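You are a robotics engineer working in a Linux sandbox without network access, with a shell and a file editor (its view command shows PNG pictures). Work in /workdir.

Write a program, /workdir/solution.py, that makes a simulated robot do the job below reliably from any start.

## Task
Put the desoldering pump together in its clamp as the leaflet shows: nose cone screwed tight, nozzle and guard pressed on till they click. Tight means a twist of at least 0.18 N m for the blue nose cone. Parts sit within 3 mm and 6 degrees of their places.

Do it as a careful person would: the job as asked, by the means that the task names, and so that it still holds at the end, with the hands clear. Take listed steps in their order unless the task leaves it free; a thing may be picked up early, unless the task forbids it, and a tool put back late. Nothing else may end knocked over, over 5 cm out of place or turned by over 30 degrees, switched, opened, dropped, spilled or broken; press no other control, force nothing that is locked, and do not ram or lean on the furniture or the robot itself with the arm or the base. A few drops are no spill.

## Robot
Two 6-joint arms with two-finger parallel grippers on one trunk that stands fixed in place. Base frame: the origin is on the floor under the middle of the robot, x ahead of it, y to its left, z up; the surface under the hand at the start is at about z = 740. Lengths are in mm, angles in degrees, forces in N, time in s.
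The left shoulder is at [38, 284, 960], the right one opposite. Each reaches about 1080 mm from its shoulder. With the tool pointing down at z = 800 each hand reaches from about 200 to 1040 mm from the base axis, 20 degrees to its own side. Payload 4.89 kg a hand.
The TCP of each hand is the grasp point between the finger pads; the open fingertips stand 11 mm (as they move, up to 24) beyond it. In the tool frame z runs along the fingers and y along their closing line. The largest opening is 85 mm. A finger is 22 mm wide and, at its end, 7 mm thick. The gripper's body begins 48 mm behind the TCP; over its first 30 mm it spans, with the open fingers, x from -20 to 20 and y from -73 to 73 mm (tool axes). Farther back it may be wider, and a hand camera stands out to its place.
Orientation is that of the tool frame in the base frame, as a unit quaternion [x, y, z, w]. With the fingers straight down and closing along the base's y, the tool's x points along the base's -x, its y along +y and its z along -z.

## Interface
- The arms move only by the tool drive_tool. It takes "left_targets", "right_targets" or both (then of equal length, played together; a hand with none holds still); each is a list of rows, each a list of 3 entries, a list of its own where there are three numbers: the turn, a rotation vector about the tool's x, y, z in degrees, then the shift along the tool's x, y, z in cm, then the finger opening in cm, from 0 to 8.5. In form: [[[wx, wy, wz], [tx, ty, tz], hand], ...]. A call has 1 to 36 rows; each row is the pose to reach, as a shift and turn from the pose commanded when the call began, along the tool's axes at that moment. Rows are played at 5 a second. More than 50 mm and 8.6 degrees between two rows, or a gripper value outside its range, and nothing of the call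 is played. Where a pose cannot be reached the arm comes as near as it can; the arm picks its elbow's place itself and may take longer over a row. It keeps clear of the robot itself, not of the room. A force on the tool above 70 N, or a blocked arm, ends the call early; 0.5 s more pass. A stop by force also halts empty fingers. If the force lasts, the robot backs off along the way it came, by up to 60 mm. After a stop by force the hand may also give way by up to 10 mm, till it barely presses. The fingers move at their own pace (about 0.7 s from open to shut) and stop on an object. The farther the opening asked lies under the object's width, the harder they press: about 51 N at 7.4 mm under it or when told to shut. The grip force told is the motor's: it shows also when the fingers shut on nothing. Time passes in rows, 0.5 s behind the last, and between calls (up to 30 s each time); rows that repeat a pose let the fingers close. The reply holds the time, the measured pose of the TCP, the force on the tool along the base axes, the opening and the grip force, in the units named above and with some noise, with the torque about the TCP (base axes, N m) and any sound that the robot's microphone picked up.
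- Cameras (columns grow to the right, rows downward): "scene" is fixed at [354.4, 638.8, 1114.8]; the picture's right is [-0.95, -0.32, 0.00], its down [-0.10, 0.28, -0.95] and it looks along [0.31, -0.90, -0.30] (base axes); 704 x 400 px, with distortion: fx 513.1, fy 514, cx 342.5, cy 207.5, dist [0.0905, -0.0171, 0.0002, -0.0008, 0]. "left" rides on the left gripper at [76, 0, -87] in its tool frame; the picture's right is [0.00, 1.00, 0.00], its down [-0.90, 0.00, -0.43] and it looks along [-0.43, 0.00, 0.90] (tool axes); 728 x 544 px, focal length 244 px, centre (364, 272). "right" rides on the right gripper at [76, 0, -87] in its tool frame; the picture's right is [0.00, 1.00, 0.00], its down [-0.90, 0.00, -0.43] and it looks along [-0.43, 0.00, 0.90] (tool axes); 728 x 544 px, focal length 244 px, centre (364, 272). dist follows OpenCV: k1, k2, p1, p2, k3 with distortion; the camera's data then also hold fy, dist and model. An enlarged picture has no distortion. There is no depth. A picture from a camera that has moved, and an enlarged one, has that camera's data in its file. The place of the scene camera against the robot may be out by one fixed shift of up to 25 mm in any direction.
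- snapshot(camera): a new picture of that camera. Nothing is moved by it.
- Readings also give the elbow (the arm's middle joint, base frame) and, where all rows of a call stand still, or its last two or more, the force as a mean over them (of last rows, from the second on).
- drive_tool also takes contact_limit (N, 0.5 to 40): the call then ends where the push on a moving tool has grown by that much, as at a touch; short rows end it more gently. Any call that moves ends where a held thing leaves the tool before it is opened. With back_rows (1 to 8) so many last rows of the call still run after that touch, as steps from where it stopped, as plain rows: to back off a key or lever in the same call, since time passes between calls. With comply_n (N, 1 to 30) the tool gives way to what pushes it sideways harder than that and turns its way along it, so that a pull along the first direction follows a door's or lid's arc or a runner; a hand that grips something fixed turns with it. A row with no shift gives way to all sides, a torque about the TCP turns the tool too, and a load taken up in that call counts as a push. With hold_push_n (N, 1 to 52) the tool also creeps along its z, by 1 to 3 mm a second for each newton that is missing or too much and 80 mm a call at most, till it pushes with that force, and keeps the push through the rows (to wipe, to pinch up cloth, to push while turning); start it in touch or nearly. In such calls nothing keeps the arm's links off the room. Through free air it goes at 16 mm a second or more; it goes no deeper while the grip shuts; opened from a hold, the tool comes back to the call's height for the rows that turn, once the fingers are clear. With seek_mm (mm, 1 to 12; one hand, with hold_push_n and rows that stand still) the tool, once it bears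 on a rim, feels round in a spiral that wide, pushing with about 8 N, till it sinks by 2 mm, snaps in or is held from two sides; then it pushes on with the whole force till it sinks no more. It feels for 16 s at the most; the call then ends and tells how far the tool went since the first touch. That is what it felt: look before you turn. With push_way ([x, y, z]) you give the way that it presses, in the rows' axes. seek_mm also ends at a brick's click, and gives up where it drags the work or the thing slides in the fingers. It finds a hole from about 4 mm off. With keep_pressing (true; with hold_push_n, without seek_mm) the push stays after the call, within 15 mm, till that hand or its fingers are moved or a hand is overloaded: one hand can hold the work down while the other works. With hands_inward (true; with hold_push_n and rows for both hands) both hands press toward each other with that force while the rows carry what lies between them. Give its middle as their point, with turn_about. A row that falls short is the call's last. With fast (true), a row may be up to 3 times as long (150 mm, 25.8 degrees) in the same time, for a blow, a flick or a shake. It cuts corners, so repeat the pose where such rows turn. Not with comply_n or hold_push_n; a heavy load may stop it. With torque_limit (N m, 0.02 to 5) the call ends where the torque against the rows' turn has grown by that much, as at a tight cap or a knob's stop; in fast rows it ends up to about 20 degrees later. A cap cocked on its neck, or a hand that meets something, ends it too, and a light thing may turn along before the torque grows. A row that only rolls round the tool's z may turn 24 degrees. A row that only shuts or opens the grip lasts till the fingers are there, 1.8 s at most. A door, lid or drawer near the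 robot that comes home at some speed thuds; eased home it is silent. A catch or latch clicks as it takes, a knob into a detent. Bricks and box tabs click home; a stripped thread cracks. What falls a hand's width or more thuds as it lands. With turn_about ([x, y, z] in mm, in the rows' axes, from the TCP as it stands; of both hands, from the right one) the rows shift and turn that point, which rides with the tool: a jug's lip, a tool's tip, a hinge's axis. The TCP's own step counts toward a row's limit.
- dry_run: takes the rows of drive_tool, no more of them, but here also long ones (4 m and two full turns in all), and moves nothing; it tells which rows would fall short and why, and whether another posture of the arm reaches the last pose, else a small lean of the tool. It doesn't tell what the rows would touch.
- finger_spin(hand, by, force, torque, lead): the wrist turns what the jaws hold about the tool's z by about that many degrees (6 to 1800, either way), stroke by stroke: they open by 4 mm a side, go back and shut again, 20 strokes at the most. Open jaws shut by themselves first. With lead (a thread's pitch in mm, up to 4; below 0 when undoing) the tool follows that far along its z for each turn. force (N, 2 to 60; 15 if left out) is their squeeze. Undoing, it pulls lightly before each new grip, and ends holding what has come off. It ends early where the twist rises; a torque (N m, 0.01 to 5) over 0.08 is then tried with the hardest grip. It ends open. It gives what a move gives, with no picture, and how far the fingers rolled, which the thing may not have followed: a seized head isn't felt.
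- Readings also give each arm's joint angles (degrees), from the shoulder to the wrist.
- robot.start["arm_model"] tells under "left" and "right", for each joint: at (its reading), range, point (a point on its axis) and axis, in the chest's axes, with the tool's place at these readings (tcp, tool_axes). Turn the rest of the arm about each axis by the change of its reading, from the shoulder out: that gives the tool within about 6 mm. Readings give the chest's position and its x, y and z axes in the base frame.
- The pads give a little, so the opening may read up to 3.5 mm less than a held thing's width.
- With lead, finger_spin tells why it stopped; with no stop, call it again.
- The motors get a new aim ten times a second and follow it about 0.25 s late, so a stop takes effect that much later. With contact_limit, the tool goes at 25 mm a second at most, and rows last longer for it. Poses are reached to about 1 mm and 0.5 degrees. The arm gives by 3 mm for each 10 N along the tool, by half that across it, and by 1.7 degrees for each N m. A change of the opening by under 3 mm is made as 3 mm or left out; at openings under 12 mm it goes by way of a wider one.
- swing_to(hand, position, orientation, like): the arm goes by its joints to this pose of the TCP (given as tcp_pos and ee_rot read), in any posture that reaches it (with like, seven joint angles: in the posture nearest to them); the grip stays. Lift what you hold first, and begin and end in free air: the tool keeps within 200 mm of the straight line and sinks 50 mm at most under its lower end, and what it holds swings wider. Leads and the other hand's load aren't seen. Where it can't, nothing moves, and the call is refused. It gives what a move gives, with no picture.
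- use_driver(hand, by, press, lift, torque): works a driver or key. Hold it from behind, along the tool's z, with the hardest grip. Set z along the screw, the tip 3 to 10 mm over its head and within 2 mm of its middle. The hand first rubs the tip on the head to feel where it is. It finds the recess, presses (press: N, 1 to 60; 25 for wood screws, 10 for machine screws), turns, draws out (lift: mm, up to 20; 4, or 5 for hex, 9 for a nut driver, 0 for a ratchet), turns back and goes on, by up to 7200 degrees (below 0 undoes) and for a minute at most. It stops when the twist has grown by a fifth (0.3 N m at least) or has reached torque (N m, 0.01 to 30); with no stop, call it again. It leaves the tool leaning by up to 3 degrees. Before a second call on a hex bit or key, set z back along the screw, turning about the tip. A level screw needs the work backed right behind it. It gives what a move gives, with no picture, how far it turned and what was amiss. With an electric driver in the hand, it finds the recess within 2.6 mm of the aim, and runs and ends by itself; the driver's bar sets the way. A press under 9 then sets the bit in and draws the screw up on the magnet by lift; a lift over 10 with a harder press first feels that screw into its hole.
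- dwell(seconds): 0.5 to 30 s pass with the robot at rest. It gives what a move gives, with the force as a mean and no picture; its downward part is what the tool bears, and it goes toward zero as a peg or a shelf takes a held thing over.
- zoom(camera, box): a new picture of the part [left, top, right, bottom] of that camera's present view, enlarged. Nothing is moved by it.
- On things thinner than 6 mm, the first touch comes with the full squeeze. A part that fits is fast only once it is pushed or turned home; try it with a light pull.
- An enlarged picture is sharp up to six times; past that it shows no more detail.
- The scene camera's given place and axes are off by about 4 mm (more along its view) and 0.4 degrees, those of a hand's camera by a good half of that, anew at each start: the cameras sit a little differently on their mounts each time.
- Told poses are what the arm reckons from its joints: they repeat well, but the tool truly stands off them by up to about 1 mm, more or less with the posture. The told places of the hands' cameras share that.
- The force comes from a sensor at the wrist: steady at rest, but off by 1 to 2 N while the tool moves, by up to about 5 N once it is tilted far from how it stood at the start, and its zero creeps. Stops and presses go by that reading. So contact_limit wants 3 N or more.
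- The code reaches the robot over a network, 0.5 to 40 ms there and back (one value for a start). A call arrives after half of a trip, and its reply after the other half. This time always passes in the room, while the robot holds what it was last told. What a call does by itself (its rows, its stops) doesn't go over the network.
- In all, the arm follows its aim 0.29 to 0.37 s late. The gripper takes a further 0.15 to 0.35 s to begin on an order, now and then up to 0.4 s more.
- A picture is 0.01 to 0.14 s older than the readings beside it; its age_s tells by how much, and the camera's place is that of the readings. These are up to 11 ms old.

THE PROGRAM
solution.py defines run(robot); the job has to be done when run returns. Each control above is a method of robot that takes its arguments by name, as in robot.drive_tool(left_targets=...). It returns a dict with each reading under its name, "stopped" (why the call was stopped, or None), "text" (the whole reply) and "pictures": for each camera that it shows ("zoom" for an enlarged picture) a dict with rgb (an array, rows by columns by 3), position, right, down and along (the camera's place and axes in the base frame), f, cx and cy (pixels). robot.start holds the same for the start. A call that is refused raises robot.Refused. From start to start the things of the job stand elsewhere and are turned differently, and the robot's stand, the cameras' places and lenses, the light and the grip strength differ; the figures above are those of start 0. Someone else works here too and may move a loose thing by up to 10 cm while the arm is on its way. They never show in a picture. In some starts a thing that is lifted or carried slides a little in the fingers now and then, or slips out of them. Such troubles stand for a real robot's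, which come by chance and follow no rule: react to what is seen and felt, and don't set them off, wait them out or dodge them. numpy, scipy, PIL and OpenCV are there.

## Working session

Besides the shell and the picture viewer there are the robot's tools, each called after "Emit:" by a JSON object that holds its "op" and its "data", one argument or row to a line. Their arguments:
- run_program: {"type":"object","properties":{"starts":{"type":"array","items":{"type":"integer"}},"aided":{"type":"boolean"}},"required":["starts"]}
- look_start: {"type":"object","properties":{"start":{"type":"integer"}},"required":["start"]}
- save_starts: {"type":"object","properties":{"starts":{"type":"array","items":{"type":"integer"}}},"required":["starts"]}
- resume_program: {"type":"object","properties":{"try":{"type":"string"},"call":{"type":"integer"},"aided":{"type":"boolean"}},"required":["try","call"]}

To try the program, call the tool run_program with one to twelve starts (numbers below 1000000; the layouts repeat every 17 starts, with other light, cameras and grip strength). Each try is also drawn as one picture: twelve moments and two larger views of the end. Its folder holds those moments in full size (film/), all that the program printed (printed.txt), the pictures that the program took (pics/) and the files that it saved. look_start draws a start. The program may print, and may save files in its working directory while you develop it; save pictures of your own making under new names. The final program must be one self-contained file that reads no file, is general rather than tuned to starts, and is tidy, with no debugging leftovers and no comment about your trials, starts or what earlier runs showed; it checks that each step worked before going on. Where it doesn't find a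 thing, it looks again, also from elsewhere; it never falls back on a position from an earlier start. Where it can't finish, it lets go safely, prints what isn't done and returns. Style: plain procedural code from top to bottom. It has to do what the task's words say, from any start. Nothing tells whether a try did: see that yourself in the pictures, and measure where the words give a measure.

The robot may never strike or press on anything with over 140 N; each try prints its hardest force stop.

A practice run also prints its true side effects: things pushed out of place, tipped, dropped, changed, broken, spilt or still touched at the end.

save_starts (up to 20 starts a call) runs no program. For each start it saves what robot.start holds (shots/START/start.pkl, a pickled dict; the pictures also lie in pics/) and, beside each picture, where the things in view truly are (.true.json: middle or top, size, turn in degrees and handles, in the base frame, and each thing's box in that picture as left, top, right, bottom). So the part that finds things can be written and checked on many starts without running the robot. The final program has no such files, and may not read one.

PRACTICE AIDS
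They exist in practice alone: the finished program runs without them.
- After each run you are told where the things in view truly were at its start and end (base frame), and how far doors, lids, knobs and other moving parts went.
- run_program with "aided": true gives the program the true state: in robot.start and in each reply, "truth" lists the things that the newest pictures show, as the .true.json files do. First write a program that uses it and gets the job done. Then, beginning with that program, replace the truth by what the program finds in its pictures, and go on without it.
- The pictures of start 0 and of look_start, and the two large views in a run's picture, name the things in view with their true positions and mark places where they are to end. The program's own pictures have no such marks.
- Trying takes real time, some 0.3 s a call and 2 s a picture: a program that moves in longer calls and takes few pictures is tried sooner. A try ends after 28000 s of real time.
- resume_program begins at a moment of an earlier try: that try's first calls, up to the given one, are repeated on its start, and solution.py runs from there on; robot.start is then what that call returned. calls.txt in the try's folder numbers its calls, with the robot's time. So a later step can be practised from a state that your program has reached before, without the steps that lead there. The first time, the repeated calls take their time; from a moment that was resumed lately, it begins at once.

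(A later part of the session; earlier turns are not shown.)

```bash
cd /workdir && cat src/a_head.py src/d_move.py
```

```text
"""Put the desoldering pump together in its clamp.

The hand cameras are first calibrated on the barrel. Then each part in the leaflet's order is
found by its colour and outline, picked up, measured in the fingers above the barrel from both
hand cameras, set on, pressed or screwed home, and looked at again before the next one is fetched.

Lengths are in mm and angles in degrees. All parts are turned shapes, so a "thing" is a tuple
(name, centre of its lower end, direction of its axis). A hand's pose is (position, rotation matrix).
"""
import functools
import itertools

import cv2
import numpy as np
from scipy.spatial.distance import cdist
from scipy.spatial.transform import Rotation

UP = np.array([0.0, 0.0, 1.0])
BASE_AXES = np.eye(3)
DOWN_TOOL = np.diag([-1.0, 1.0, -1.0])
SIDE = {"left": 1, "right": -1}
OTHER = {"left": "right", "right": "left"}

# The arms: shoulder place, link lengths and the ranges of the six moving joints.
SHOULDER = np.array([60.0, 420.0, 960.0])
UPPER_ARM, FOREARM, ARM_OFFSET, WRIST, TOOL = 425.0, 392.0, 134.0, 100.0, 242.0
JOINT_LOW = np.array([-160, -85, 5, -55, 20, -170])
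JOINT_HIGH = np.array([160, 100, 155, 260, 160, 170])
WIDE_OPEN = 85.0
PAD_HALF_WIDTH = 11.0
HOUSING_RADIUS = 62.0
CAMERA_PLACE, CAMERA_TILT = np.array([76.0, 0.0, -87.0]), 25.5
PICTURE_HALF, FOCAL_LENGTH = np.array([364.0, 272.0]), 244.0

# Half sections (radius, height), anticlockwise. The barrel's heights count from its rim.
PROFILES = {
    "barrel": [(0, -135), (15, -135), (15, -17), (17.95, -17), (17.95, -12), (14.2, -12), (14.2, 0),
               (12.95, 0), (12.95, -107), (0, -107)],
    "spring": [(0, 0), (10.4, 0), (10.4, 93), (0, 93)],
    "piston": [(0, 0), (6, 0), (8.7, 4), (8.7, 18), (12.1, 18), (12.1, 30), (5, 30), (5, 45), (4, 46), (0, 46)],
    "seal": [(6.2, 0), (12, 0), (12, 9), (6.2, 9), (5.25, 8), (5.25, 1)],
    "gasket": [(15, 0), (18.4, 0), (18.4, 4), (15, 4)],
    "nose cone": [(14.6, 0), (18.4, 0), (18.4, 24.6), (8, 44), (3.9, 44), (3.2, 43), (3.2, 30), (14.6, 20)],
    "nozzle": [(0, 0), (2.4, 0), (3.15, 0.8), (3.15, 8), (6.2, 8), (6.2, 17.7), (1.8, 30), (0, 30)],
    "guard": [(6.9, 0), (8.95, 0), (8.95, 25.5), (7.45, 27), (0, 27), (0, 24), (6.4, 24), (6.4, 0.6)],
    "wide socket": [(9.8, 0), (18.25, 0), (18.25, 20), (9.8, 20)],
    "small socket": [(4, 0), (12.5, 0), (12.5, 12), (4, 12)],
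    "peg": [(0, 0), (9, 0), (9, 20), (0, 20)],
    "post": [(0, 0), (8, 0), (8, 8), (0, 8)],
    "ribs": [(0, 0), (17.5, 0), (17.5, 8), (0, 8)],
}
COLOURS = {"barrel": "blue", "spring": "wire", "piston": "orange", "seal": "black", "gasket": "red",
           "nose cone": "glossy blue", "nozzle": "white", "guard": "yellow",
           "wide socket": "board", "small socket": "board"}

# The parts in the leaflet's order. Heights on the barrel are those of the part's lower end over the rim.
#   zone, width: the stretch of the part that the pads hold, and how thick it is there
#   squeeze: how far under that width the fingers are told to close
#   floor: how far down the part the fingers may come without meeting the barrel
#   pushes: the forces with which it is pushed home while it is still held
#   base: the piece that it is centred on; entry: the height at which it reaches the top of the stack
#   aim: the height that it is lowered to; caught: it is on its way in if it gets below this; seat: its place
PARTS = {
    "spring": {"zone": (78, 93), "width": 21.5, "squeeze": 3, "floor": 79, "pushes": (),
               "base": "barrel", "entry": 0, "aim": -77, "caught": -45, "seat": -106.5},
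    "piston": {"zone": (30, 45), "width": 10.0, "squeeze": 5, "floor": 32, "pushes": (9, 16),
               "base": "barrel", "entry": 0, "aim": -29, "caught": -17, "seat": -31.0},
    "seal": {"zone": (0, 9), "width": 24.0, "squeeze": 4, "floor": -4, "pushes": (),
             "base": "piston", "entry": 17, "aim": 13, "caught": 18, "seat": -2.0},
    "gasket": {"zone": (0, 4), "width": 36.8, "squeeze": 3, "floor": -3, "pushes": (),
               "base": "barrel", "entry": 15, "aim": -11.5, "caught": -5, "seat": -12.0},
    "nose cone": {"zone": (0, 24), "width": 36.8, "squeeze": 4, "floor": 5, "pushes": (),
                  "base": "barrel", "entry": 15, "aim": -5, "caught": -0.8, "seat": -8.0},
    "nozzle": {"zone": (8, 17.7), "width": 12.4, "squeeze": 8, "floor": 9.2, "pushes": (10, 17, 24, 30),
               "base": "nose cone", "entry": 36, "aim": 31, "caught": 37.5, "seat": 28.0},
    "guard": {"zone": (0, 25), "width": 17.9, "squeeze": 8, "floor": 3, "pushes": (10, 17, 24, 30),
              "base": "nose cone", "entry": 58, "aim": 36, "caught": 43, "seat": 36.5},
}
THREAD_PITCH = 2.0
TIGHTENING_TORQUE, LEAST_TORQUE = 0.28, 0.23
CLAMP_PUSH = 18
LEANS = (0, 6, 12, 20, 30)

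TABLE, RIM = 740.0, 887.0
CLAMP_SIZE, CLAMP_TOP = (116, 96), 752.0
CLAMP_COLUMNS = ((45, 816.0), (24, 832.0))
BOARD_SIZE, BOARD_TOP = (150, 130), 750.0
# The holders on each of the two boards: shape, place in the board's axes, the part it carries and how high.
HOLDERS = ([("wide socket", 35, 30, "piston", 2), ("peg", -35, 30, "spring", 0),
            ("post", -35, -32, "seal", 8), ("ribs", 35, -32, "gasket", 8)],
           [("small socket", -35, -32, "nozzle", 4)])

# The hands keep within this much behind and beside the barrel, clear of the walls round the table.
ROOM_BEHIND, ROOM_BESIDE = 270, 570
CLUTTER_TOP, WALL_TOP = 1010.0, 2000.0

# Maps of the table have cells of 1 mm, rows along x and columns along y.
MAP_CORNER, MAP_SIZE = np.array([300.0, -700.0]), (900, 1400)


class Setback(Exception):
    """A step did not go as planned, and is to be taken up again from what is then seen."""


# ---------------------------------------------------------------- geometry

def unit(vector):
    vector = np.asarray(vector, float)
    return vector / (np.linalg.norm(vector, axis=-1, keepdims=True) + 1e-12)


def ramp(value, zero, one):
    return np.clip((value - zero) / (one - zero), 0, 1)


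def turn(axis, degrees):
    return Rotation.from_rotvec(unit(axis) * np.radians(degrees)).as_matrix()


def level(degrees):
    return np.array([np.cos(np.radians(degrees)), np.sin(np.radians(degrees)), 0.0])


def angle(first, second):
    return np.degrees(np.arccos(np.clip(unit(first) @ unit(second), -1, 1)))


def frame(axis):
    x = unit(np.cross(axis, [0.3, 0.9, 0.1] if abs(axis[1]) < 0.8 else [1, 0, 0.1]))
    return np.column_stack([x, np.cross(axis, x), axis])


def pointing(yaw, pitch=0):
    """The tool straight down, then pitched forward and turned to the left."""
    return turn(UP, yaw) @ turn([0, 1, 0], -pitch) @ DOWN_TOOL


def make_shape(profile):
    """A turned shape: its profile, the profile's normals, a raster of it and points on its skin."""
    profile = np.array(profile, float)
    low, high, radius = profile[:, 1].min(), profile[:, 1].max(), profile[:, 0].max()
    raster = np.zeros((int((high - low) * 10) + 21, int(radius * 10) + 12), np.uint8)
    cv2.fillPoly(raster, [np.round((profile - [0, low - 1]) * 10).astype(np.int32)], 1)
    steps = np.roll(profile, -1, 0) - profile
    section = np.vstack([start + np.linspace(0, 1, int(np.linalg.norm(step) / 0.7) + 2)[:, None] * step
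                         for start, step in zip(profile, steps)])
    rings = [section[:, :1] * level(a) + section[:, 1:] * UP for a in np.arange(0, 360, 40 / radius)]
    return {"profile": profile, "normals": unit(steps[:, ::-1] * [1, -1]), "raster": raster,
            "skin": np.vstack(rings), "low": low, "high": high, "radius": radius}


SHAPES = {name: make_shape(profile) for name, profile in PROFILES.items()}


def inside(shape, points):
    raster = shape["raster"]
    column = np.minimum(np.hypot(points[..., 0], points[..., 1]) * 10 + 0.5, raster.shape[1] - 1)
    row = np.clip((points[..., 2] - shape["low"] + 1) * 10 + 0.5, 0, raster.shape[0] - 1)
    return raster[row.astype(int), column.astype(int)] > 0


def middle(thing):
    name, at, axis = thing
    return at + axis * (SHAPES[name]["high"] / 2)


def centred(name, centre, axis):
    return name, centre - axis * (SHAPES[name]["high"] / 2), axis


def skin(thing):
    name, at, axis = thing
    return at + SHAPES[name]["skin"] @ frame(axis).T


def into_tool(pose, thing):
    return thing[0], pose[1].T @ (thing[1] - pose[0]), pose[1].T @ thing[2]


def from_tool(pose, thing):
    return thing[0], pose[0] + pose[1] @ thing[1], pose[1] @ thing[2]


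# ---------------------------------------------------------------- the arm and the hand

def shoulder(hand):
    return SHOULDER * [1, SIDE[hand], 1]


def solve_arm(hand, pose):
    """Joint angles for a tool pose (elbow up), the reach left over, and the wrist's three housings."""
    position, rotation = pose
    side, z = SIDE[hand], rotation[:, 2]
    wrist = position - TOOL * z - shoulder(hand)
    swing = np.arctan2(wrist[1], wrist[0]) + side * np.arcsin(min(1, ARM_OFFSET / np.hypot(*wrist[:2])))
    out = level(np.degrees(swing))
    across = np.cross(UP, out)
    offset = unit(np.cross(z, across))
    inner = wrist - WRIST * offset
    span = np.hypot(inner @ out, inner[2])
    elbow = np.arccos(np.clip((span ** 2 - UPPER_ARM ** 2 - FOREARM ** 2) / (2 * UPPER_ARM * FOREARM), -1, 1))
    lift = np.arctan2(inner @ out, inner[2]) - np.arctan2(FOREARM * np.sin(elbow), UPPER_ARM + FOREARM * np.cos(elbow))
    bend = lift + elbow + np.arctan2(offset[2], offset @ out)
    swivel = np.arccos(np.clip(-side * z @ across, -1, 1))
    roll = np.arctan2(side * np.cross(offset, rotation[:, 0]) @ z, -offset @ rotation[:, 0])
    housings = shoulder(hand) + np.array([wrist, inner, inner + side * ARM_OFFSET * across])
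    return np.degrees([-side * swing, lift, elbow, bend, swivel, roll]), UPPER_ARM + FOREARM - span, housings


def arm_pose(hand, joints):
    """The tool's pose at these joint angles."""
    side = SIDE[hand]
    out = level(-side * joints[0])
    inward = -side * np.cross(UP, out)
    lift, reach, rise, swivel = np.radians([joints[1], joints[1] + joints[2], joints[3] - joints[1] - joints[2], joints[4]])
    offset = out * np.cos(rise) + UP * np.sin(rise)
    z = (out * np.sin(rise) - UP * np.cos(rise)) * np.sin(swivel) + inward * np.cos(swivel)
    x = turn(-side * z, joints[5]) @ -offset
    links = sum(length * (out * np.sin(slant) + UP * np.cos(slant)) for length, slant in ((UPPER_ARM, lift), (FOREARM, reach)))
    return shoulder(hand) + links + ARM_OFFSET * inward + WRIST * offset + TOOL * z, np.column_stack([x, np.cross(z, x), z])


def reachable(hand, pose, spare=8):
    joints, reach, _ = solve_arm(hand, pose)
    return reach > spare and (joints > JOINT_LOW).all() and (joints < JOINT_HIGH).all()


def within_reach(hand, pose, pivot):
    """The pose, leaned toward the shoulder about a pivot as far as the arm needs it."""
    position, rotation = pose
    lean = turn(np.cross(pivot - shoulder(hand), UP), 1.5)
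    for _ in range(30):
        if solve_arm(hand, (position, rotation))[1] < 14:
            position, rotation = pivot + lean @ (position - pivot), lean @ rotation
    return position, rotation


def heading(vector):
    return np.degrees(np.arctan2(vector[1], vector[0]))


def tip_depth(opening):
    """How far the fingertips stand beyond the TCP."""
    return np.sqrt(57.15 ** 2 - (opening / 2 - 6.2) ** 2) - 33.15


def hand_boxes(opening):
    """The hand as boxes (low corner, high corner) in tool axes: fingers first, then body and camera."""
    gap, tip = opening / 2, tip_depth(opening)
    finger = [((-11, gap, tip - 37), (11, gap + 7.5, tip)),
              ((-9, gap, tip - 37), (9, gap + 14, tip - 11)),
              ((-20, gap, -78), (20, min(gap + 42, 73), tip - 35))]
    mirrored = [((x0, -y1, z0), (x1, -y0, z1)) for (x0, y0, z0), (x1, y1, z1) in finger]
    body = [((-20, -45, -78), (20, 45, -48)), ((-42, -45, -190), (42, 45, -78)), ((40, -24, -125), (100, 24, -68))]
    return np.array(finger[:2] + mirrored[:2] + finger[2:] + mirrored[2:] + body, float)


def box_points(boxes, spacing):
    points = []
    for low, high in boxes:
        axes = [np.linspace(a, b, int((b - a) / spacing) + 2) for a, b in zip(low, high)]
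        grid = np.stack(np.meshgrid(*axes), -1).reshape(-1, 3)
        points.append(grid[((grid == low) | (grid == high)).any(1)])
    return np.vstack(points)


@functools.lru_cache(maxsize=None)
def finger_points(opening):
    return box_points(hand_boxes(opening)[:4], 3.5)


@functools.lru_cache(maxsize=None)
def hand_points(opening, spacing=11):
    return box_points(hand_boxes(opening), spacing)

# ---------------------------------------------------------------- moving

def hand_pose(world, hand):
    reply = world["reply"]
    return np.array(reply[hand + "_tcp_pos"], float), Rotation.from_quat(reply[hand + "_ee_rot"]).as_matrix()


def between(start, goal, share):
    twist = Rotation.from_matrix(start[1].T @ goal[1]).as_rotvec()
    return start[0] + share * (goal[0] - start[0]), start[1] @ Rotation.from_rotvec(share * twist).as_matrix()


def turn_between(first, second):
    return np.degrees(Rotation.from_matrix(first.T @ second).magnitude())


def shifted(pose, shift):
    return pose[0] + shift, pose[1]


def backed_off(pose, distance):
    return shifted(pose, -distance * pose[1][:, 2])


def drive(world, hand, poses, **options):
    """Play a list of poses on one hand, with the opening last asked of it. Tells whether the move ran through."""
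    for first in range(0, len(poses), 36):
        position, rotation = world["aim"][hand]
        batch = poses[first:first + 36]
        rows = [[Rotation.from_matrix(rotation.T @ axes).as_rotvec(degrees=True).tolist(),
                 (rotation.T @ (place - position) / 10).tolist(), world["opening"][hand] / 10] for place, axes in batch]
        world["reply"] = world["robot"].drive_tool(**{hand + "_targets": rows}, **options)
        world["clicked"] |= any(sound in str(world["reply"].get("heard")) for sound in ("snap", "click"))
        reached = hand_pose(world, hand)
        # Every move lands a little off its aim, so the reckoned aim follows the readings only in part.
        arrived = np.linalg.norm(reached[0] - batch[-1][0]) < 1.5 and turn_between(reached[1], batch[-1][1]) < 1.2
        world["aim"][hand] = between(batch[-1], reached, 0.3) if arrived and not world["reply"]["stopped"] else reached
        if world["reply"]["stopped"]:
            return False
    return True


def line(start, goal, step):
    """Poses along a straight line, the start left out."""
    count = int(max(np.linalg.norm(goal[0] - start[0]) / step, turn_between(start[1], goal[1]) / 7)) + 1
    return [between(start, goal, share) for share in np.arange(1, count + 1) / count]


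def move(world, hand, goal, step=30.0, **options):
    """Move along a straight line, and stand still for one more row."""
    return drive(world, hand, line(world["aim"][hand], goal, step) + [goal], **options)


def set_fingers(world, hand, opening):
    if opening != world["opening"][hand]:
        world["opening"][hand] = float(opening)
        drive(world, hand, [world["aim"][hand]] * 3)


def gripping(world, hand):
    reply = world["reply"]
    return reply[hand + "_gripper_force"] > 3 and reply[hand + "_opening"] > world["opening"][hand] + 0.5


def stack(world):
    """The barrel and the parts that have been put on it, as far as they show."""
    return [("barrel", world["rim"], UP)] + [(name, world["rim"] + offset, axis)
                                             for name, offset, axis in world["mounted"].values() if name != "spring"]


def surroundings(world, name=None):
    """All turned things on the table but the named part."""
    holders = [holder for board in world["boards"] for holder in board["holders"].values()]
    return holders + [part for other, part in world["parts"].items() if other != name]


def height_map(world, things):
    heights = world["ground"].copy()
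    for thing in things:
        points = skin(thing)
        np.maximum.at(heights, cells(points), points[:, 2])
    return heights


def hand_hull(hand, pose, opening, spacing):
    """Points on a hand and on its wrist."""
    ball = unit(box_points([((-1, -1, -1), (1, 1, 1))], spacing / 40)) * HOUSING_RADIUS
    housings = solve_arm(hand, pose)[2][:, None] + ball
    return np.vstack([pose[0] + hand_points(round(opening), spacing) @ pose[1].T, housings.reshape(-1, 3)])


def headroom(world, hand, pose, heights):
    """How far a hand, and what it holds, would be above the heights."""
    points = hand_hull(hand, pose, world["reply"][hand + "_opening"], 14)
    if world["held"][hand]:
        points = np.vstack([points, skin(from_tool(pose, world["held"][hand]))[::20]])
    return (points[:, 2] - heights[cells(points)]).min()


def elbow_room(world, hand, pose):
    """How far a hand would be from the other one."""
    other = OTHER[hand]
    return cdist(hand_hull(hand, pose, WIDE_OPEN, 30), hand_hull(other, hand_pose(world, other), WIDE_OPEN, 30)).min()


def sweep(hand, start, goal):
    """Poses from one pose to another, the start left out, as the joints would take the hand there."""
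    first, last = solve_arm(hand, start)[0], solve_arm(hand, goal)[0]
    poses = [arm_pose(hand, joints) for joints in np.linspace(first, last, 13)]
    count = int(12 * max(max(np.linalg.norm(a[0] - b[0]) / 35, turn_between(a[1], b[1]) / 7.5)
                         for a, b in zip(poses, poses[1:]))) + 1
    return [arm_pose(hand, joints) for joints in np.linspace(first, last, count + 1)[1:]]


def find_way(world, hand, goal):
    """Poses that lead to a goal: directly if the way is clear, else up, across and down again. None if there are none."""
    heights = np.minimum(cv2.dilate(height_map(world, surroundings(world) + stack(world)), disc(17)), CLUTTER_TOP)
    start = world["aim"][hand]
    room = min(25, elbow_room(world, hand, start) - 1)
    for cruise in (0, 880, 920, 960, 1000, 1040, 1080, 1130):
        first, last = [within_reach(hand, shifted(end, UP * (cruise - end[0][2])), end[0]) if cruise > end[0][2] else end
                       for end in (start, goal)]
        across = sweep(hand, first, last)
        poses = line(start, first, 35) * (first is not start) + across + line(last, goal, 35) * (last is not goal)
        if (all(headroom(world, hand, pose, heights) > 8 for pose in [first] + across)
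                and all(reachable(hand, pose, 0) and elbow_room(world, hand, pose) > room for pose in poses)):
            return poses + [goal]
    return None


def travel(world, hand, goal):
    """Take a hand to a pose, and the other hand out of its way if need be."""
    way = find_way(world, hand, goal)
    if way is None and not parked(world, OTHER[hand]) and not world["held"][OTHER[hand]] \
            and find_way(world, OTHER[hand], parking(world, OTHER[hand])):
        park(world, OTHER[hand])
        way = find_way(world, hand, goal)
    if way is None:
        raise Setback(f"no clear way for the {hand} hand")
    if not drive(world, hand, way):
        raise Setback(f"the {hand} hand was stopped on its way: {world['reply']['stopped']}")
    if np.linalg.norm(hand_pose(world, hand)[0] - goal[0]) > 15:
        raise Setback(f"the {hand} hand fell short of its goal")


def parking(world, hand):
    return np.array([world["rim"][0] / 2 + 100, world["rim"][1] + 310 * SIDE[hand], 1070.0]), DOWN_TOOL


def parked(world, hand):
    return np.linalg.norm(hand_pose(world, hand)[0] - parking(world, hand)[0]) < 60


def park(world, hand):
    if not parked(world, hand):
        travel(world, hand, parking(world, hand))


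# ---------------------------------------------------------------- looking

def look(world, hand, point, size):
    """An enlarged picture from a hand's camera, centred on a point and about size high there."""
    position, rotation = hand_pose(world, hand)
    x, y, z = turn([0, 1, 0], CAMERA_TILT) @ (rotation.T @ (point - position) - CAMERA_PLACE)
    half = np.clip(FOCAL_LENGTH * size / 2 / max(z, 1), 45.5, 270) * PICTURE_HALF / PICTURE_HALF[1]
    centre = np.clip(PICTURE_HALF + FOCAL_LENGTH * np.array([y, -x]) / max(z, 1), half, 2 * PICTURE_HALF - half)
    box = np.r_[centre - half, centre + half].astype(int).tolist()
    picture = world["robot"].zoom(camera=hand, box=box)["pictures"]["zoom"]
    if hand not in world["white"]:
        pixels = picture["rgb"].reshape(-1, 3).astype(float)
        warm = pixels[pixels[:, 0] >= np.minimum(pixels[:, 2], np.median(pixels[:, 0]))]
        world["white"][hand] = np.median(warm[warm.sum(1) >= np.median(warm.sum(1))], 0)
    hands = [(*hand_pose(world, each), world["reply"][each + "_opening"]) for each in SIDE]
    return make_view(picture, world["white"][hand], world["fix"][hand], hands)


def facing(point, yaw, pitch, distance):
    """The pose in which a hand's camera looks straight at a point."""
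    rotation = pointing(yaw, pitch)
    sight = rotation @ turn([0, 1, 0], -CAMERA_TILT)[:, 2]
    return point - distance * sight - rotation @ CAMERA_PLACE, rotation


def camera_place(pose):
    return pose[0] + pose[1] @ CAMERA_PLACE


def viewpoint(world, hand, target, marks, blockers, pitch, distance, other_eye):
    """A free pose from which a hand sees each set of marks well, and from another side than another eye does."""
    heights = cv2.dilate(height_map(world, surroundings(world) + stack(world)), disc(17))
    other, choices = OTHER[hand], []
    hands = [(*hand_pose(world, other), world["reply"][other + "_opening"])]
    for yaw, further in itertools.product(range(-120, 121, 15), (0, 60)):
        pose = within_reach(hand, facing(target, yaw, pitch, distance + further), target)
        if reachable(hand, pose) and headroom(world, hand, pose, heights) > 25 and elbow_room(world, hand, pose) > 35:
            eye = {"at": camera_place(pose), "hands": hands}
            sight = unit(eye["at"] - target)
            path = target + np.arange(40, 250, 10)[:, None] * sight
            seen = np.prod([(~hidden(eye, points[::len(points) // 70], blockers)).mean() for points in marks])
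            seen *= (path[:, 2] > world["ground"][cells(path)]).all()
            apart = 1 if other_eye is None else np.linalg.norm(np.cross(sight, unit(other_eye - target)))
            way = np.linalg.norm(pose[0] - hand_pose(world, hand)[0])
            effort = abs(yaw + 50 * SIDE[hand]) / 500 + further / 400 + way / 4000
            choices.append((2.5 * np.sqrt(seen) * apart - effort, pose))
    if not choices:
        raise Setback(f"the {hand} hand has no place to look from")
    return max(choices, key=lambda entry: entry[0])[1]


def overview(world, centre):
    """A picture from each hand of the table round a place."""
    targets = {hand: np.array([centre[0], centre[1] + 160 * SIDE[hand], TABLE]) for hand in SIDE}
    poses = {hand: within_reach(hand, (targets[hand] + [20, 0, 320], DOWN_TOOL), targets[hand]) for hand in SIDE}
    for hand in sorted(SIDE, key=lambda hand: -elbow_room(world, hand, poses[hand])):
        world["opening"][hand] = world["opening"][hand] if world["held"][hand] else WIDE_OPEN
        travel(world, hand, poses[hand])
    return [look(world, hand, targets[hand], 470) for hand in SIDE]


def outlooks(centre):
    """Places round a centre from which to look for something that is not where it should be."""
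    shifts = [(0, 0), (-190, 0), (-30, 130), (-30, -130), (-260, 110), (-260, -110)]
    return [np.clip(centre[:2] + shift, (400, -250), (860, 250)) for shift in shifts]


def survey(world):
    """Find the barrel, map the table round it, and forget the parts that are no longer where they were."""
    for centre in outlooks(world["rim"]):
        views = overview(world, centre)
        score, rim = spot_barrel(views)
        if score > 0.2:
            break
    else:
        raise Setback("the barrel is not to be seen")
    if np.linalg.norm(rim[:2] - centre) > 70:
        views = overview(world, outlooks(rim)[0])
        rim = spot_barrel(views)[1]
    things = [(name, at + rim - world["rim"], axis) for name, at, axis in stack(world)]
    rim = slide(views, things, (), (12, 12, 0))[1][0][1]
    if np.linalg.norm(rim - world["rim"]) > 5:
        world["rim"] = rim
    world["views"], world["boards"] = views, find_boards(views, world["boards"])
    world["ground"], world["bare"] = map_ground(views, world["rim"], world["boards"])
    for name, part in list(world["parts"].items()):
        showing = [view for view in views if in_picture(view, project(view, middle(part)))]
        scores = [slide([view], [part], surroundings(world, name), (4, 4, 0))[0] for view in showing]
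        if scores and max(scores) < 0.3 and name != "spring":
            del world["parts"][name]


def calibrate(world, hand):
    """Find a hand camera's error from pictures of the barrel, taken from several sides."""
    side, rim, views = SIDE[hand], world["rim"], []
    park(world, OTHER[hand])
    poses = [(rim + shift, pointing(yaw)) for shift, yaw in
             (((-40, 60 * side, 130), 0), ((0, 0, 60), 80 * side), ((50, 50 * side, 50), 0), ((-10, 0, 60), 0),
              ((0, 0, 60), -80 * side))]
    poses += [backed_off((rim, pointing(yaw, 45)), 70) for yaw in (-55 * side, 10 * side)]
    for pose in poses:
        travel(world, hand, within_reach(hand, pose, rim))
        views.append(look(world, hand, rim - UP * 8, 70))
        if slide(views[-1:], stack(world), (), 10)[0] < 0.3:
            raise Setback("the barrel is not where it was")
    fix, rim = fit_camera(views, rim)
    if sorted(support([view], [("barrel", rim, UP)], ()) for view in views)[1] < 0.35:
        raise Setback(f"the {hand} camera's pictures of the barrel do not agree")
    world["fix"][hand], world["rim"] = world["fix"][hand] + fix, np.r_[rim[:2], RIM]


def settled(world, part):
    """A part as it rests on its holder or on the ground, and whether either is near enough to bear it."""
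    name, at, axis = part
    if min(angle(axis, UP), angle(axis, -UP)) < 6:
        part = name, at, axis = centred(name, middle(part), UP * np.sign(axis[2]))
    for board in world["boards"]:
        if name in board["rests"] and axis[2] == 1 and np.linalg.norm((at - board["rests"][name]) * [1, 1, 0.8]) < 7:
            return (name, np.r_[at[:2], board["rests"][name][2]], axis), True
    points = skin(part)
    gap = (points[:, 2] - cv2.erode(world["ground"], disc(5))[cells(points)]).min()
    return ((name, at - UP * gap, axis), True) if abs(gap) < 6 else (part, False)


def inspect(world, name, guesses):
    """Look at a part from two sides and note how it lies. Tells whether it is there."""
    target = np.mean([middle(guess) for guess in guesses], 0)
    hand = "left" if target[1] > world["rim"][1] else "right"
    blockers, views = surroundings(world, name) + stack(world), []
    park(world, OTHER[hand])
    for _ in range(2):
        other_eye = views[0]["at"] if views else None
        travel(world, hand, viewpoint(world, hand, target, [skin(guesses[0])], blockers, 10, 350, other_eye))
        views.append(look(world, hand, target, 150 if name == "spring" else 100))
    part, share = best_fit(views, guesses, blockers, (15, 15, 12), 15)
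    if share > 0.38:
        world["parts"][name] = settled(world, part)[0]
    return share > 0.38


def find_part(world, name, widely):
    """Seek a part in the latest survey and, if asked, from other places too. Tells whether it was found."""
    on_peg = [[(name, board["rests"][name], UP)] for board in world["boards"] if name == "spring" and name in board["rests"]]
    if any(inspect(world, name, guesses) for guesses in on_peg):
        return True
    tried = []
    for centre in [None] + (outlooks(world["rim"])[1:] if widely else []):
        views = world["views"] if centre is None else overview(world, centre)
        for guesses in spot_part(views, name, world["rim"], world["ground"])[:3 if widely else 1]:
            if all(np.linalg.norm(guesses[-1][1] - place) > 15 for place in tried):
                tried.append(guesses[-1][1])
                if inspect(world, name, guesses):
                    return True
    return False
```

```bash
cd /workdir && cat src/e_grasp.py src/z_debug.py
```

```text
# ---------------------------------------------------------------- picking up and putting down

def holds_along(zone, width, rotation, floor):
    """Places of the TCP (in a part's own axes) at which the pads hold a line of points, and how well they do."""
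    across, deep = np.meshgrid(np.arange(-12, 12.1, 1.5), (1.1, 2.3, 3.6, 5.2, 7, 9, 12, 16))
    centres = np.column_stack([across.ravel(), 0 * across.ravel(), tip_depth(width) - deep.ravel()])
    places = zone.mean(0) - centres @ rotation.T
    local = (zone - places[:, None]) @ rotation
    within = np.minimum(PAD_HALF_WIDTH - abs(local[..., 0]), tip_depth(width) - local[..., 2])
    quality = np.minimum(ramp(within, 0, 3.5).sum(1) / min(len(zone), 28), 1) - abs(centres[:, 0]) / 150
    fingers = places[:, None] + finger_points(width) @ rotation.T
    fouls = ((fingers[..., 2] < floor) & (np.hypot(fingers[..., 0], fingers[..., 1]) < 28)).any(1)
    usable = (quality > 0.25) & ~fouls
    return places[usable], quality[usable]


@functools.lru_cache(maxsize=None)
def holds(name, to_fit):
    """Ways to hold a part: the tool's axes and TCP places in the part's own axes, the width held, and their costs.

    To fit it, the fingers must stay clear of the barrel. Just to lay it elsewhere, any hold will do.
    """
    part, high = PARTS[name], SHAPES[name]["high"]
    zone, width = (part["zone"], part["width"])
    if not to_fit and name in ("spring", "piston"):
        zone, width = {"spring": ((35, 58), width), "piston": ((18, 30), 24.2)}[name]
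    spine, families = np.arange(zone[0] + 0.25, zone[1], 0.5)[:, None] * UP, []
    for pitch in (0, 8, 16, 30, 45, 60, 70, 80, 90, -15, -30, -45, -60, -75, -90) if to_fit else range(-165, 181, 15):
        places, quality = holds_along(spine, width, pointing(0, pitch), part["floor"] if to_fit else -np.inf)
        families.append((pointing(0, pitch), places, width, abs(pitch) / 60 * to_fit + 3 * (1 - quality)))
    if not to_fit and high < 60:
        by_ends = np.array([[0.0, 0, 1], [1, 0, 0], [0, 1, 0]])
        end_face = UP * high / 2 + np.linspace(-2, 2, 9)[:, None] * level(0)
        places, quality = holds_along(end_face, high, by_ends, -np.inf)
        families.append((by_ends, places, high, 0.5 + 3 * (1 - quality)))
    return [family for family in families if len(family[1])]


def placed(axes, origin, hold):
    """The hand's pose for a hold, when the part has these axes and this origin."""
    return origin + axes @ hold[0], axes @ hold[1]


def barrel_turns(world, hand, hold, low, high):
    """Turns about the barrel at which a hold can go from high to low (heights over the rim), each with a cost."""
    heights = cv2.dilate(height_map(world, surroundings(world)), disc(21))
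    natural, turns = heading(world["rim"] - shoulder(hand)), {}
    for yaw in range(-180, 180, 6):
        poses = [placed(turn(UP, yaw), world["rim"] + UP * height, hold) for height in (low, high)]
        if all(reachable(hand, pose, 10) for pose in poses):
            points = hand_hull(hand, poses[0], 45, 14)
            if (points[:, 2] - heights[cells(points)]).min() > 10:
                turns[yaw] = abs((yaw - natural + 180) % 360 - 180)
    return {yaw: cost + 25 * sum((yaw + off + 180) % 360 - 180 not in turns for off in (-12, -6, 6, 12))
            for yaw, cost in turns.items()}


def free_spot(world, part):
    """The nearest place to a part with bare table all round it."""
    free = world["bare"] & (height_map(world, surroundings(world, part[0])) == TABLE)
    room = cv2.distanceTransform(free.astype(np.uint8), cv2.DIST_L2, 5)
    places = map_points(TABLE)
    cost = np.linalg.norm(places - middle(part), axis=2) + 10 * np.maximum(0, 60 - room)
    cost += 2 * np.maximum(0, places[..., 0] - 760)
    return places[np.unravel_index(cost.argmin(), cost.shape)]


def laying_pose(world, hand, name, hold, spot):
    """The pose in which a hold lays its part on the table so that it can be taken well, or None."""
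    heights = cv2.dilate(height_map(world, surroundings(world, name) + stack(world)), disc(13))
    away, choices = heading(spot - shoulder(hand)), []
    lying = [(level(away + off), abs(off) / 90) for off in range(-90, 91, 30)]
    for axis, cost in {"seal": [(UP, 0), (-UP, 0)], "gasket": [(UP, 0), (-UP, 0)]}.get(name, lying):
        part = centred(name, spot, axis)
        origin = part[1] + UP * (TABLE - skin(part)[:, 2].min())
        for spin in range(0, 360, 15):
            pose = placed(frame(axis) @ turn(UP, spin), origin, hold)
            lean = angle(pose[1][:, 2], -UP)
            if lean < 50 and reachable(hand, pose) and reachable(hand, shifted(pose, UP * 50)):
                points = hand_hull(hand, pose, world["opening"][hand], 14)
                if (points[:, 2] - heights[cells(points)]).min() > -1.5:
                    choices.append((cost + lean / 10 + abs(solve_arm(hand, pose)[0][5]) / 180, pose))
    return min(choices, key=lambda entry: entry[0])[1] if choices else None


def grasp_options(world, part, to_fit):
    """Grasps of a part at which the hand touches nothing else, each as a dict with its cost."""
    name, at, axis = part
    heights = height_map(world, surroundings(world, name) + stack(world))
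    sunk, near = cv2.erode(heights, disc(3)), np.dstack([cv2.dilate(heights, disc(size)) for size in (3, 7, 11)])
    wide, options = cv2.dilate(heights, disc(11)), []
    across = unit(np.cross(axis, UP)) if abs(axis[2]) < 0.99 else frame(axis)[:, 1]
    for (rotation, places, width, costs), spin in itertools.product(holds(name, to_fit), range(0, 360, 15)):
        axes = np.column_stack([np.cross(across, axis), across, axis]) @ turn(UP, spin)
        tool, points = axes @ rotation, at + places @ axes.T
        lean = angle(tool[:, 2], -UP)
        hands = [hand for hand in SIDE if lean < 50 and abs(tool[2, 1]) < 0.4
                 and all(reachable(hand, shifted((points[0], tool), shift), 12) for shift in (UP * 45, -45 * tool[:, 2], 0))]
        if not hands:
            continue
        shut = points[:, None] + finger_points(width) @ tool.T
        clear = (shut[..., 2] > sunk[cells(shut)] + 0.6).all(1)
        for gap, gap_cost in ((7, 0), (4, 0.4), (2, 1.2)):
            fingers = points[:, None] + finger_points(width + 2 * gap) @ tool.T
            margins = (fingers[..., 2:] > near[cells(fingers)] + 0.6).all(1).sum(1) * clear
            totals = costs + np.array([np.inf, 2, 0.6, 0])[margins] + gap_cost + lean / 20 + 3 * abs(tool[2, 1])
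            best = totals.argmin()
            for hand in hands if totals[best] < np.inf else ():
                pose = points[best], tool
                hull = hand_hull(hand, pose, width + 2 * gap, 14)
                hull = hull[(hull - pose[0]) @ tool[:, 2] < tip_depth(width) - 38]
                swept = np.vstack([hull - back * tool[:, 2] for back in (0, 15, 30, 45)])
                if (swept[:, 2] > wide[cells(swept)] + 2).all():
                    effort = (abs(solve_arm(hand, pose)[0][5]) / 200 + 0.6 * (SIDE[hand] * (at - world["rim"])[1] < 0)
                              + 0.8 * (np.linalg.norm(hand_pose(world, hand)[0] - pose[0]) > 80
                                       or turn_between(hand_pose(world, hand)[1], tool) > 10))
                    options.append({"cost": totals[best] + effort, "hand": hand, "pose": pose, "to_fit": to_fit,
                                    "hold": (places[best], rotation), "width": width, "opening": width + 2 * gap})
    return sorted(options, key=lambda option: option["cost"])


def plan_grasp(world, part):
    """The best grasp with which a part can be fitted or, failing that, laid down in a better way."""
    name, failed = part[0], set()
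    for option in grasp_options(world, part, True):
        key = option["hand"], option["hold"][1].tobytes()
        if key not in failed:
            if len(barrel_turns(world, option["hand"], option["hold"], PARTS[name]["aim"], PARTS[name]["entry"] + 22)) > 3:
                return option
            failed.add(key)
    spot = free_spot(world, part)
    for option in grasp_options(world, part, False)[:40]:
        if laying_pose(world, option["hand"], name, option["hold"], spot):
            return option
    raise Setback(f"there is no room to take hold of the {name}")


def look_closely(world, hand, name):
    """Measure a part, and the holders next to it, from just in front of it."""
    part = world["parts"].pop(name)
    view = look(world, hand, middle(part), 120 if name == "spring" else 85)
    resting = settled(world, part)[1]
    blockers = surroundings(world) + stack(world)
    upright = abs(part[2][2]) == 1
    found, share = best_fit([view], [part], blockers, (6, 6, 0 if resting else 3), 0 if upright else 5)
    if share < 0.33:
        raise Setback(f"the {name} is not where it was")
    # One view from above does not show well where the ends of a standing spring are.
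    part = part if name == "spring" and upright else found
    for board in world["boards"]:
        for key, holder in board["holders"].items():
            if holder[0] in COLOURS and 10 < np.linalg.norm((middle(part) - holder[1])[:2]) < 50:
                refit, share = best_fit([view], [holder], [part], (4, 4, 0), 0)
                board["holders"][key] = refit if share > 0.4 else holder
    world["parts"][name] = settled(world, part)[0]


def pick_up(world, name):
    """Take a part off the table. Gives the grasp that was used."""
    grasp = plan_grasp(world, world["parts"][name])
    for _ in range(3):
        hand, ready = grasp["hand"], backed_off(grasp["pose"], 45)
        park(world, OTHER[hand])
        world["opening"][hand] = max(grasp["opening"], 50.0)
        travel(world, hand, ready)
        look_closely(world, hand, name)
        grasp = plan_grasp(world, world["parts"][name])
        if grasp["hand"] == hand and turn_between(ready[1], grasp["pose"][1]) < 20:
            break
    else:
        raise Setback(f"no steady plan for taking the {name}")
    part = world["parts"].pop(name)
    world["opening"][hand] = grasp["opening"]
    move(world, hand, backed_off(grasp["pose"], 35), 5)
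    move(world, hand, grasp["pose"], 3, contact_limit=6)
    if np.linalg.norm(hand_pose(world, hand)[0] - grasp["pose"][0]) < 3.5:
        set_fingers(world, hand, grasp["width"] - (PARTS[name]["squeeze"] if grasp["to_fit"] else 3))
        if gripping(world, hand) and -4 < world["reply"][hand + "_opening"] - grasp["width"] < 2.5:
            _, at, axis = into_tool(hand_pose(world, hand), part)
            midplane = [1, abs(axis[1]) > 0.5, 1]
            world["held"][hand] = name, at * midplane, unit(axis * midplane)
            move(world, hand, shifted(world["aim"][hand], UP * 40), 8)
            return grasp
        set_fingers(world, hand, grasp["opening"])
    move(world, hand, backed_off(grasp["pose"], 45), 10)
    raise Setback(f"the fingers did not get hold of the {name}")


def let_go(world, hand, gap):
    """Open the fingers by a gap on each side and draw the hand back."""
    set_fingers(world, hand, min(WIDE_OPEN, round(world["reply"][hand + "_opening"] + 2 * gap)))
    world["held"][hand] = None
    pose = backed_off(hand_pose(world, hand), 45)
    move(world, hand, within_reach(hand, pose, pose[0]), 8)


def hold_of(held):
    """The hold (TCP and tool axes, in the part's own axes) that goes with a part as it sits in the fingers."""
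    _, at, axis = held
    across = np.array([0.0, 1.0, 0.0]) if abs(axis[1]) < 0.7 else np.array([1.0, 0.0, 0.0])
    across = unit(across - (across @ axis) * axis)
    rotation = np.array([np.cross(across, axis), across, axis])
    return -rotation @ at, rotation


def lay_down(world, hand):
    """Put the held part gently on a free spot of the table."""
    held = world["held"][hand]
    spot = free_spot(world, from_tool(hand_pose(world, hand), held))
    pose = laying_pose(world, hand, held[0], hold_of(held), spot)
    if pose is None:
        pose = spot, hand_pose(world, hand)[1]
        pose = shifted(pose, UP * (TABLE - skin(from_tool(pose, held))[:, 2].min()))
    park(world, OTHER[hand])
    travel(world, hand, shifted(pose, UP * 35))
    move(world, hand, shifted(pose, UP * 8), 5, contact_limit=5)
    move(world, hand, shifted(pose, -UP * 3), 1.2, contact_limit=4)
    let_go(world, hand, 6)


# ---- debugging wrapper
import sys as _sys, time as _time, pickle as _pickle, traceback as _tb
np.set_printoptions(precision=1, suppress=True, linewidth=200)
_LOG = open('log.txt', 'w'); _D = {'n': 0, 'world': None, 'views': [], 'depth': 0}
def _log(*a):
    w = _D['world']; print('%6.1f' % (w['reply']['t'] if w else 0), ' ' * _D['depth'], *a, file=_LOG, flush=True)
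def _s(x):
    if isinstance(x, tuple) and len(x) == 3 and isinstance(x[0], str): return '<%s %s tilt %.1f hd %.0f>' % (x[0], x[1], angle(x[2], UP), heading(x[2]))
    if isinstance(x, dict) and 'cost' in x: return 'grasp(%s cost %.1f fit %s at %s lean %.0f pitch %.0f hold %s open %.0f)' % (x['hand'], x['cost'], x['to_fit'], x['pose'][0], angle(x['pose'][1][:, 2], -UP), np.degrees(np.arctan2(x['hold'][1][0, 2], -x['hold'][1][2, 2])), x['hold'][0], x['opening'])
    if isinstance(x, dict): return ''
    if isinstance(x, list): return '[%d]' % len(x)
    if isinstance(x, tuple): return '(' + ', '.join(_s(y) for y in x) + ')'
    if isinstance(x, np.ndarray) and x.ndim == 2: return ''
    if isinstance(x, (float, np.floating)): return '%.2f' % x
    return str(x)
def _wrap(name, before=True):
    f = globals()[name]
    def g(*a, **k):
        if before: _log(name, *[_s(x) for x in a]); _D['depth'] += 1
        try: r = f(*a, **k)
        finally: _D['depth'] -= before
        if r is not None or not before: _log('=' if before else name, _s(r))
        return r
    globals()[name] = g
for _n in 'calibrate inspect pick_up lay_down set_on press screw look_at_seat'.split(): _wrap(_n)
for _n in 'plan_grasp spot_barrel fit_camera'.split(): _wrap(_n, False)
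_look, _best_fit, _drive, _survey, _run, _persist = look, best_fit, drive, survey, run, persist
def look(world, hand, point, size):
    _D['world'] = world; v = _look(world, hand, point, size); v['n'] = _D['n']; _D['n'] += 1; return v
_make_view = make_view
def make_view(picture, white, fix, hands):
    v = _make_view(picture, white, fix, hands); v['rgb'] = picture['rgb']
    _D['views'].append(({k: (cv2.imencode('.jpg', x, [1, 97])[1] if k == 'rgb' else x) for k, x in picture.items()}, white, fix, hands)); return v
_watch = watch
def watch(world, hand, focus, part):
    old, last, sup = world['rim'], [], support
    def spy(views, group, blockers):
        last[:] = views, group, blockers, sup(views, group, blockers); return last[3]
    globals()['support'] = spy
    try: return _watch(world, hand, focus, part)
    finally:
        globals()['support'] = sup
        if last:
            _log('watch', [v['n'] for v in last[0]], 'rim', last[1][0][1], 'moved', last[1][0][1] - old, 'sup %.2f' % last[3])
            for th, hiding in members(last[1], last[2]): _D.setdefault('fits', []).append(([(v['n'], v['at'], v['axes']) for v in last[0]], [], hiding, 0, 0, th, last[3]))
def best_fit(views, guesses, blockers, reach, tilt, axes=BASE_AXES):
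    th, sup = _best_fit(views, guesses, blockers, reach, tilt, axes)
    _log('fit', [v['n'] for v in views], _s(th), 'mid', middle(th), 'sup %.2f' % sup, 'moved', th[1] - guesses[0][1] if len(guesses) < 10 else '')
    _D.setdefault('fits', []).append(([(v['n'], v['at'], v['axes']) for v in views], guesses, blockers, reach, tilt, th, sup))
    return th, sup
def drive(world, hand, poses, **o):
    _D['world'] = world; ok = _drive(world, hand, poses, **o); r = world['reply']
    if set(o) - {'turn_about'} or not ok or r.get('heard') or len(poses) == 3:
        _log('drive', hand[0], len(poses), r[hand + '_tcp_pos'], 'off', np.array(r[hand + '_tcp_pos']) - poses[-1][0], 'F', r[hand + '_ft_force'], 'Tz', r[hand + '_torque'][2], 'op', r[hand + '_opening'], r[hand + '_gripper_force'], {k: v for k, v in o.items() if k not in ('push_way', 'turn_about')}, (r['stopped'] or '')[:90], 'HEARD ' + str(r['heard']) if r.get('heard') else '')
    return ok
def survey(world):
    _survey(world); _log('survey rim', world['rim'], 'boards', [(b['kind'], b['centre'], round(b['yaw'])) for b in world['boards']], 'known', list(world['parts']))
_print = print
def print(*a, **k):
    if 'file' not in k: _log('PRINT', *a)
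    _print(*a, **k)
class _Counter:
    def __init__(self, robot): self.robot, self.start, self.Refused = robot, robot.start, robot.Refused
    def __getattr__(self, name):
        f = getattr(self.robot, name)
        def g(*a, **k): _D['calls'] = _D.get('calls', 0) + 1; return f(*a, **k)
        return g
def persist(world, step, subject):
    import zlib, base64
    _D['world'] = world
    if _RESUME:
        if (step.__name__, subject) != _RESUME[0][0]: return True
        world.update(_RESUME.pop()[1]); _log('resumed')
    _log('STEP', step.__name__, subject, 'after call', _D.get('calls', 0))
    open('ck_%s_%s.txt' % (step.__name__, subject.replace(' ', '')), 'w').write(base64.b64encode(zlib.compress(_pickle.dumps(((step.__name__, subject), {k: v for k, v in world.items() if k not in ('robot', 'reply', 'views')})))).decode())
    return _persist(world, step, subject)
_RESUME = []
def run(robot):
    t = _time.time()
    try: _run(_Counter(robot))
    except Exception: _log(_tb.format_exc()); raise
    finally:
        _log('real %.0f s, cpu %.0f s, %d pictures' % (_time.time() - t, _time.process_time(), _D['n']))
        _pickle.dump((_D['views'], _D.get('fits'), {k: v for k, v in _D['world'].items() if k not in ('robot', 'reply', 'views')}), open('dbg.pkl', 'wb'))
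```

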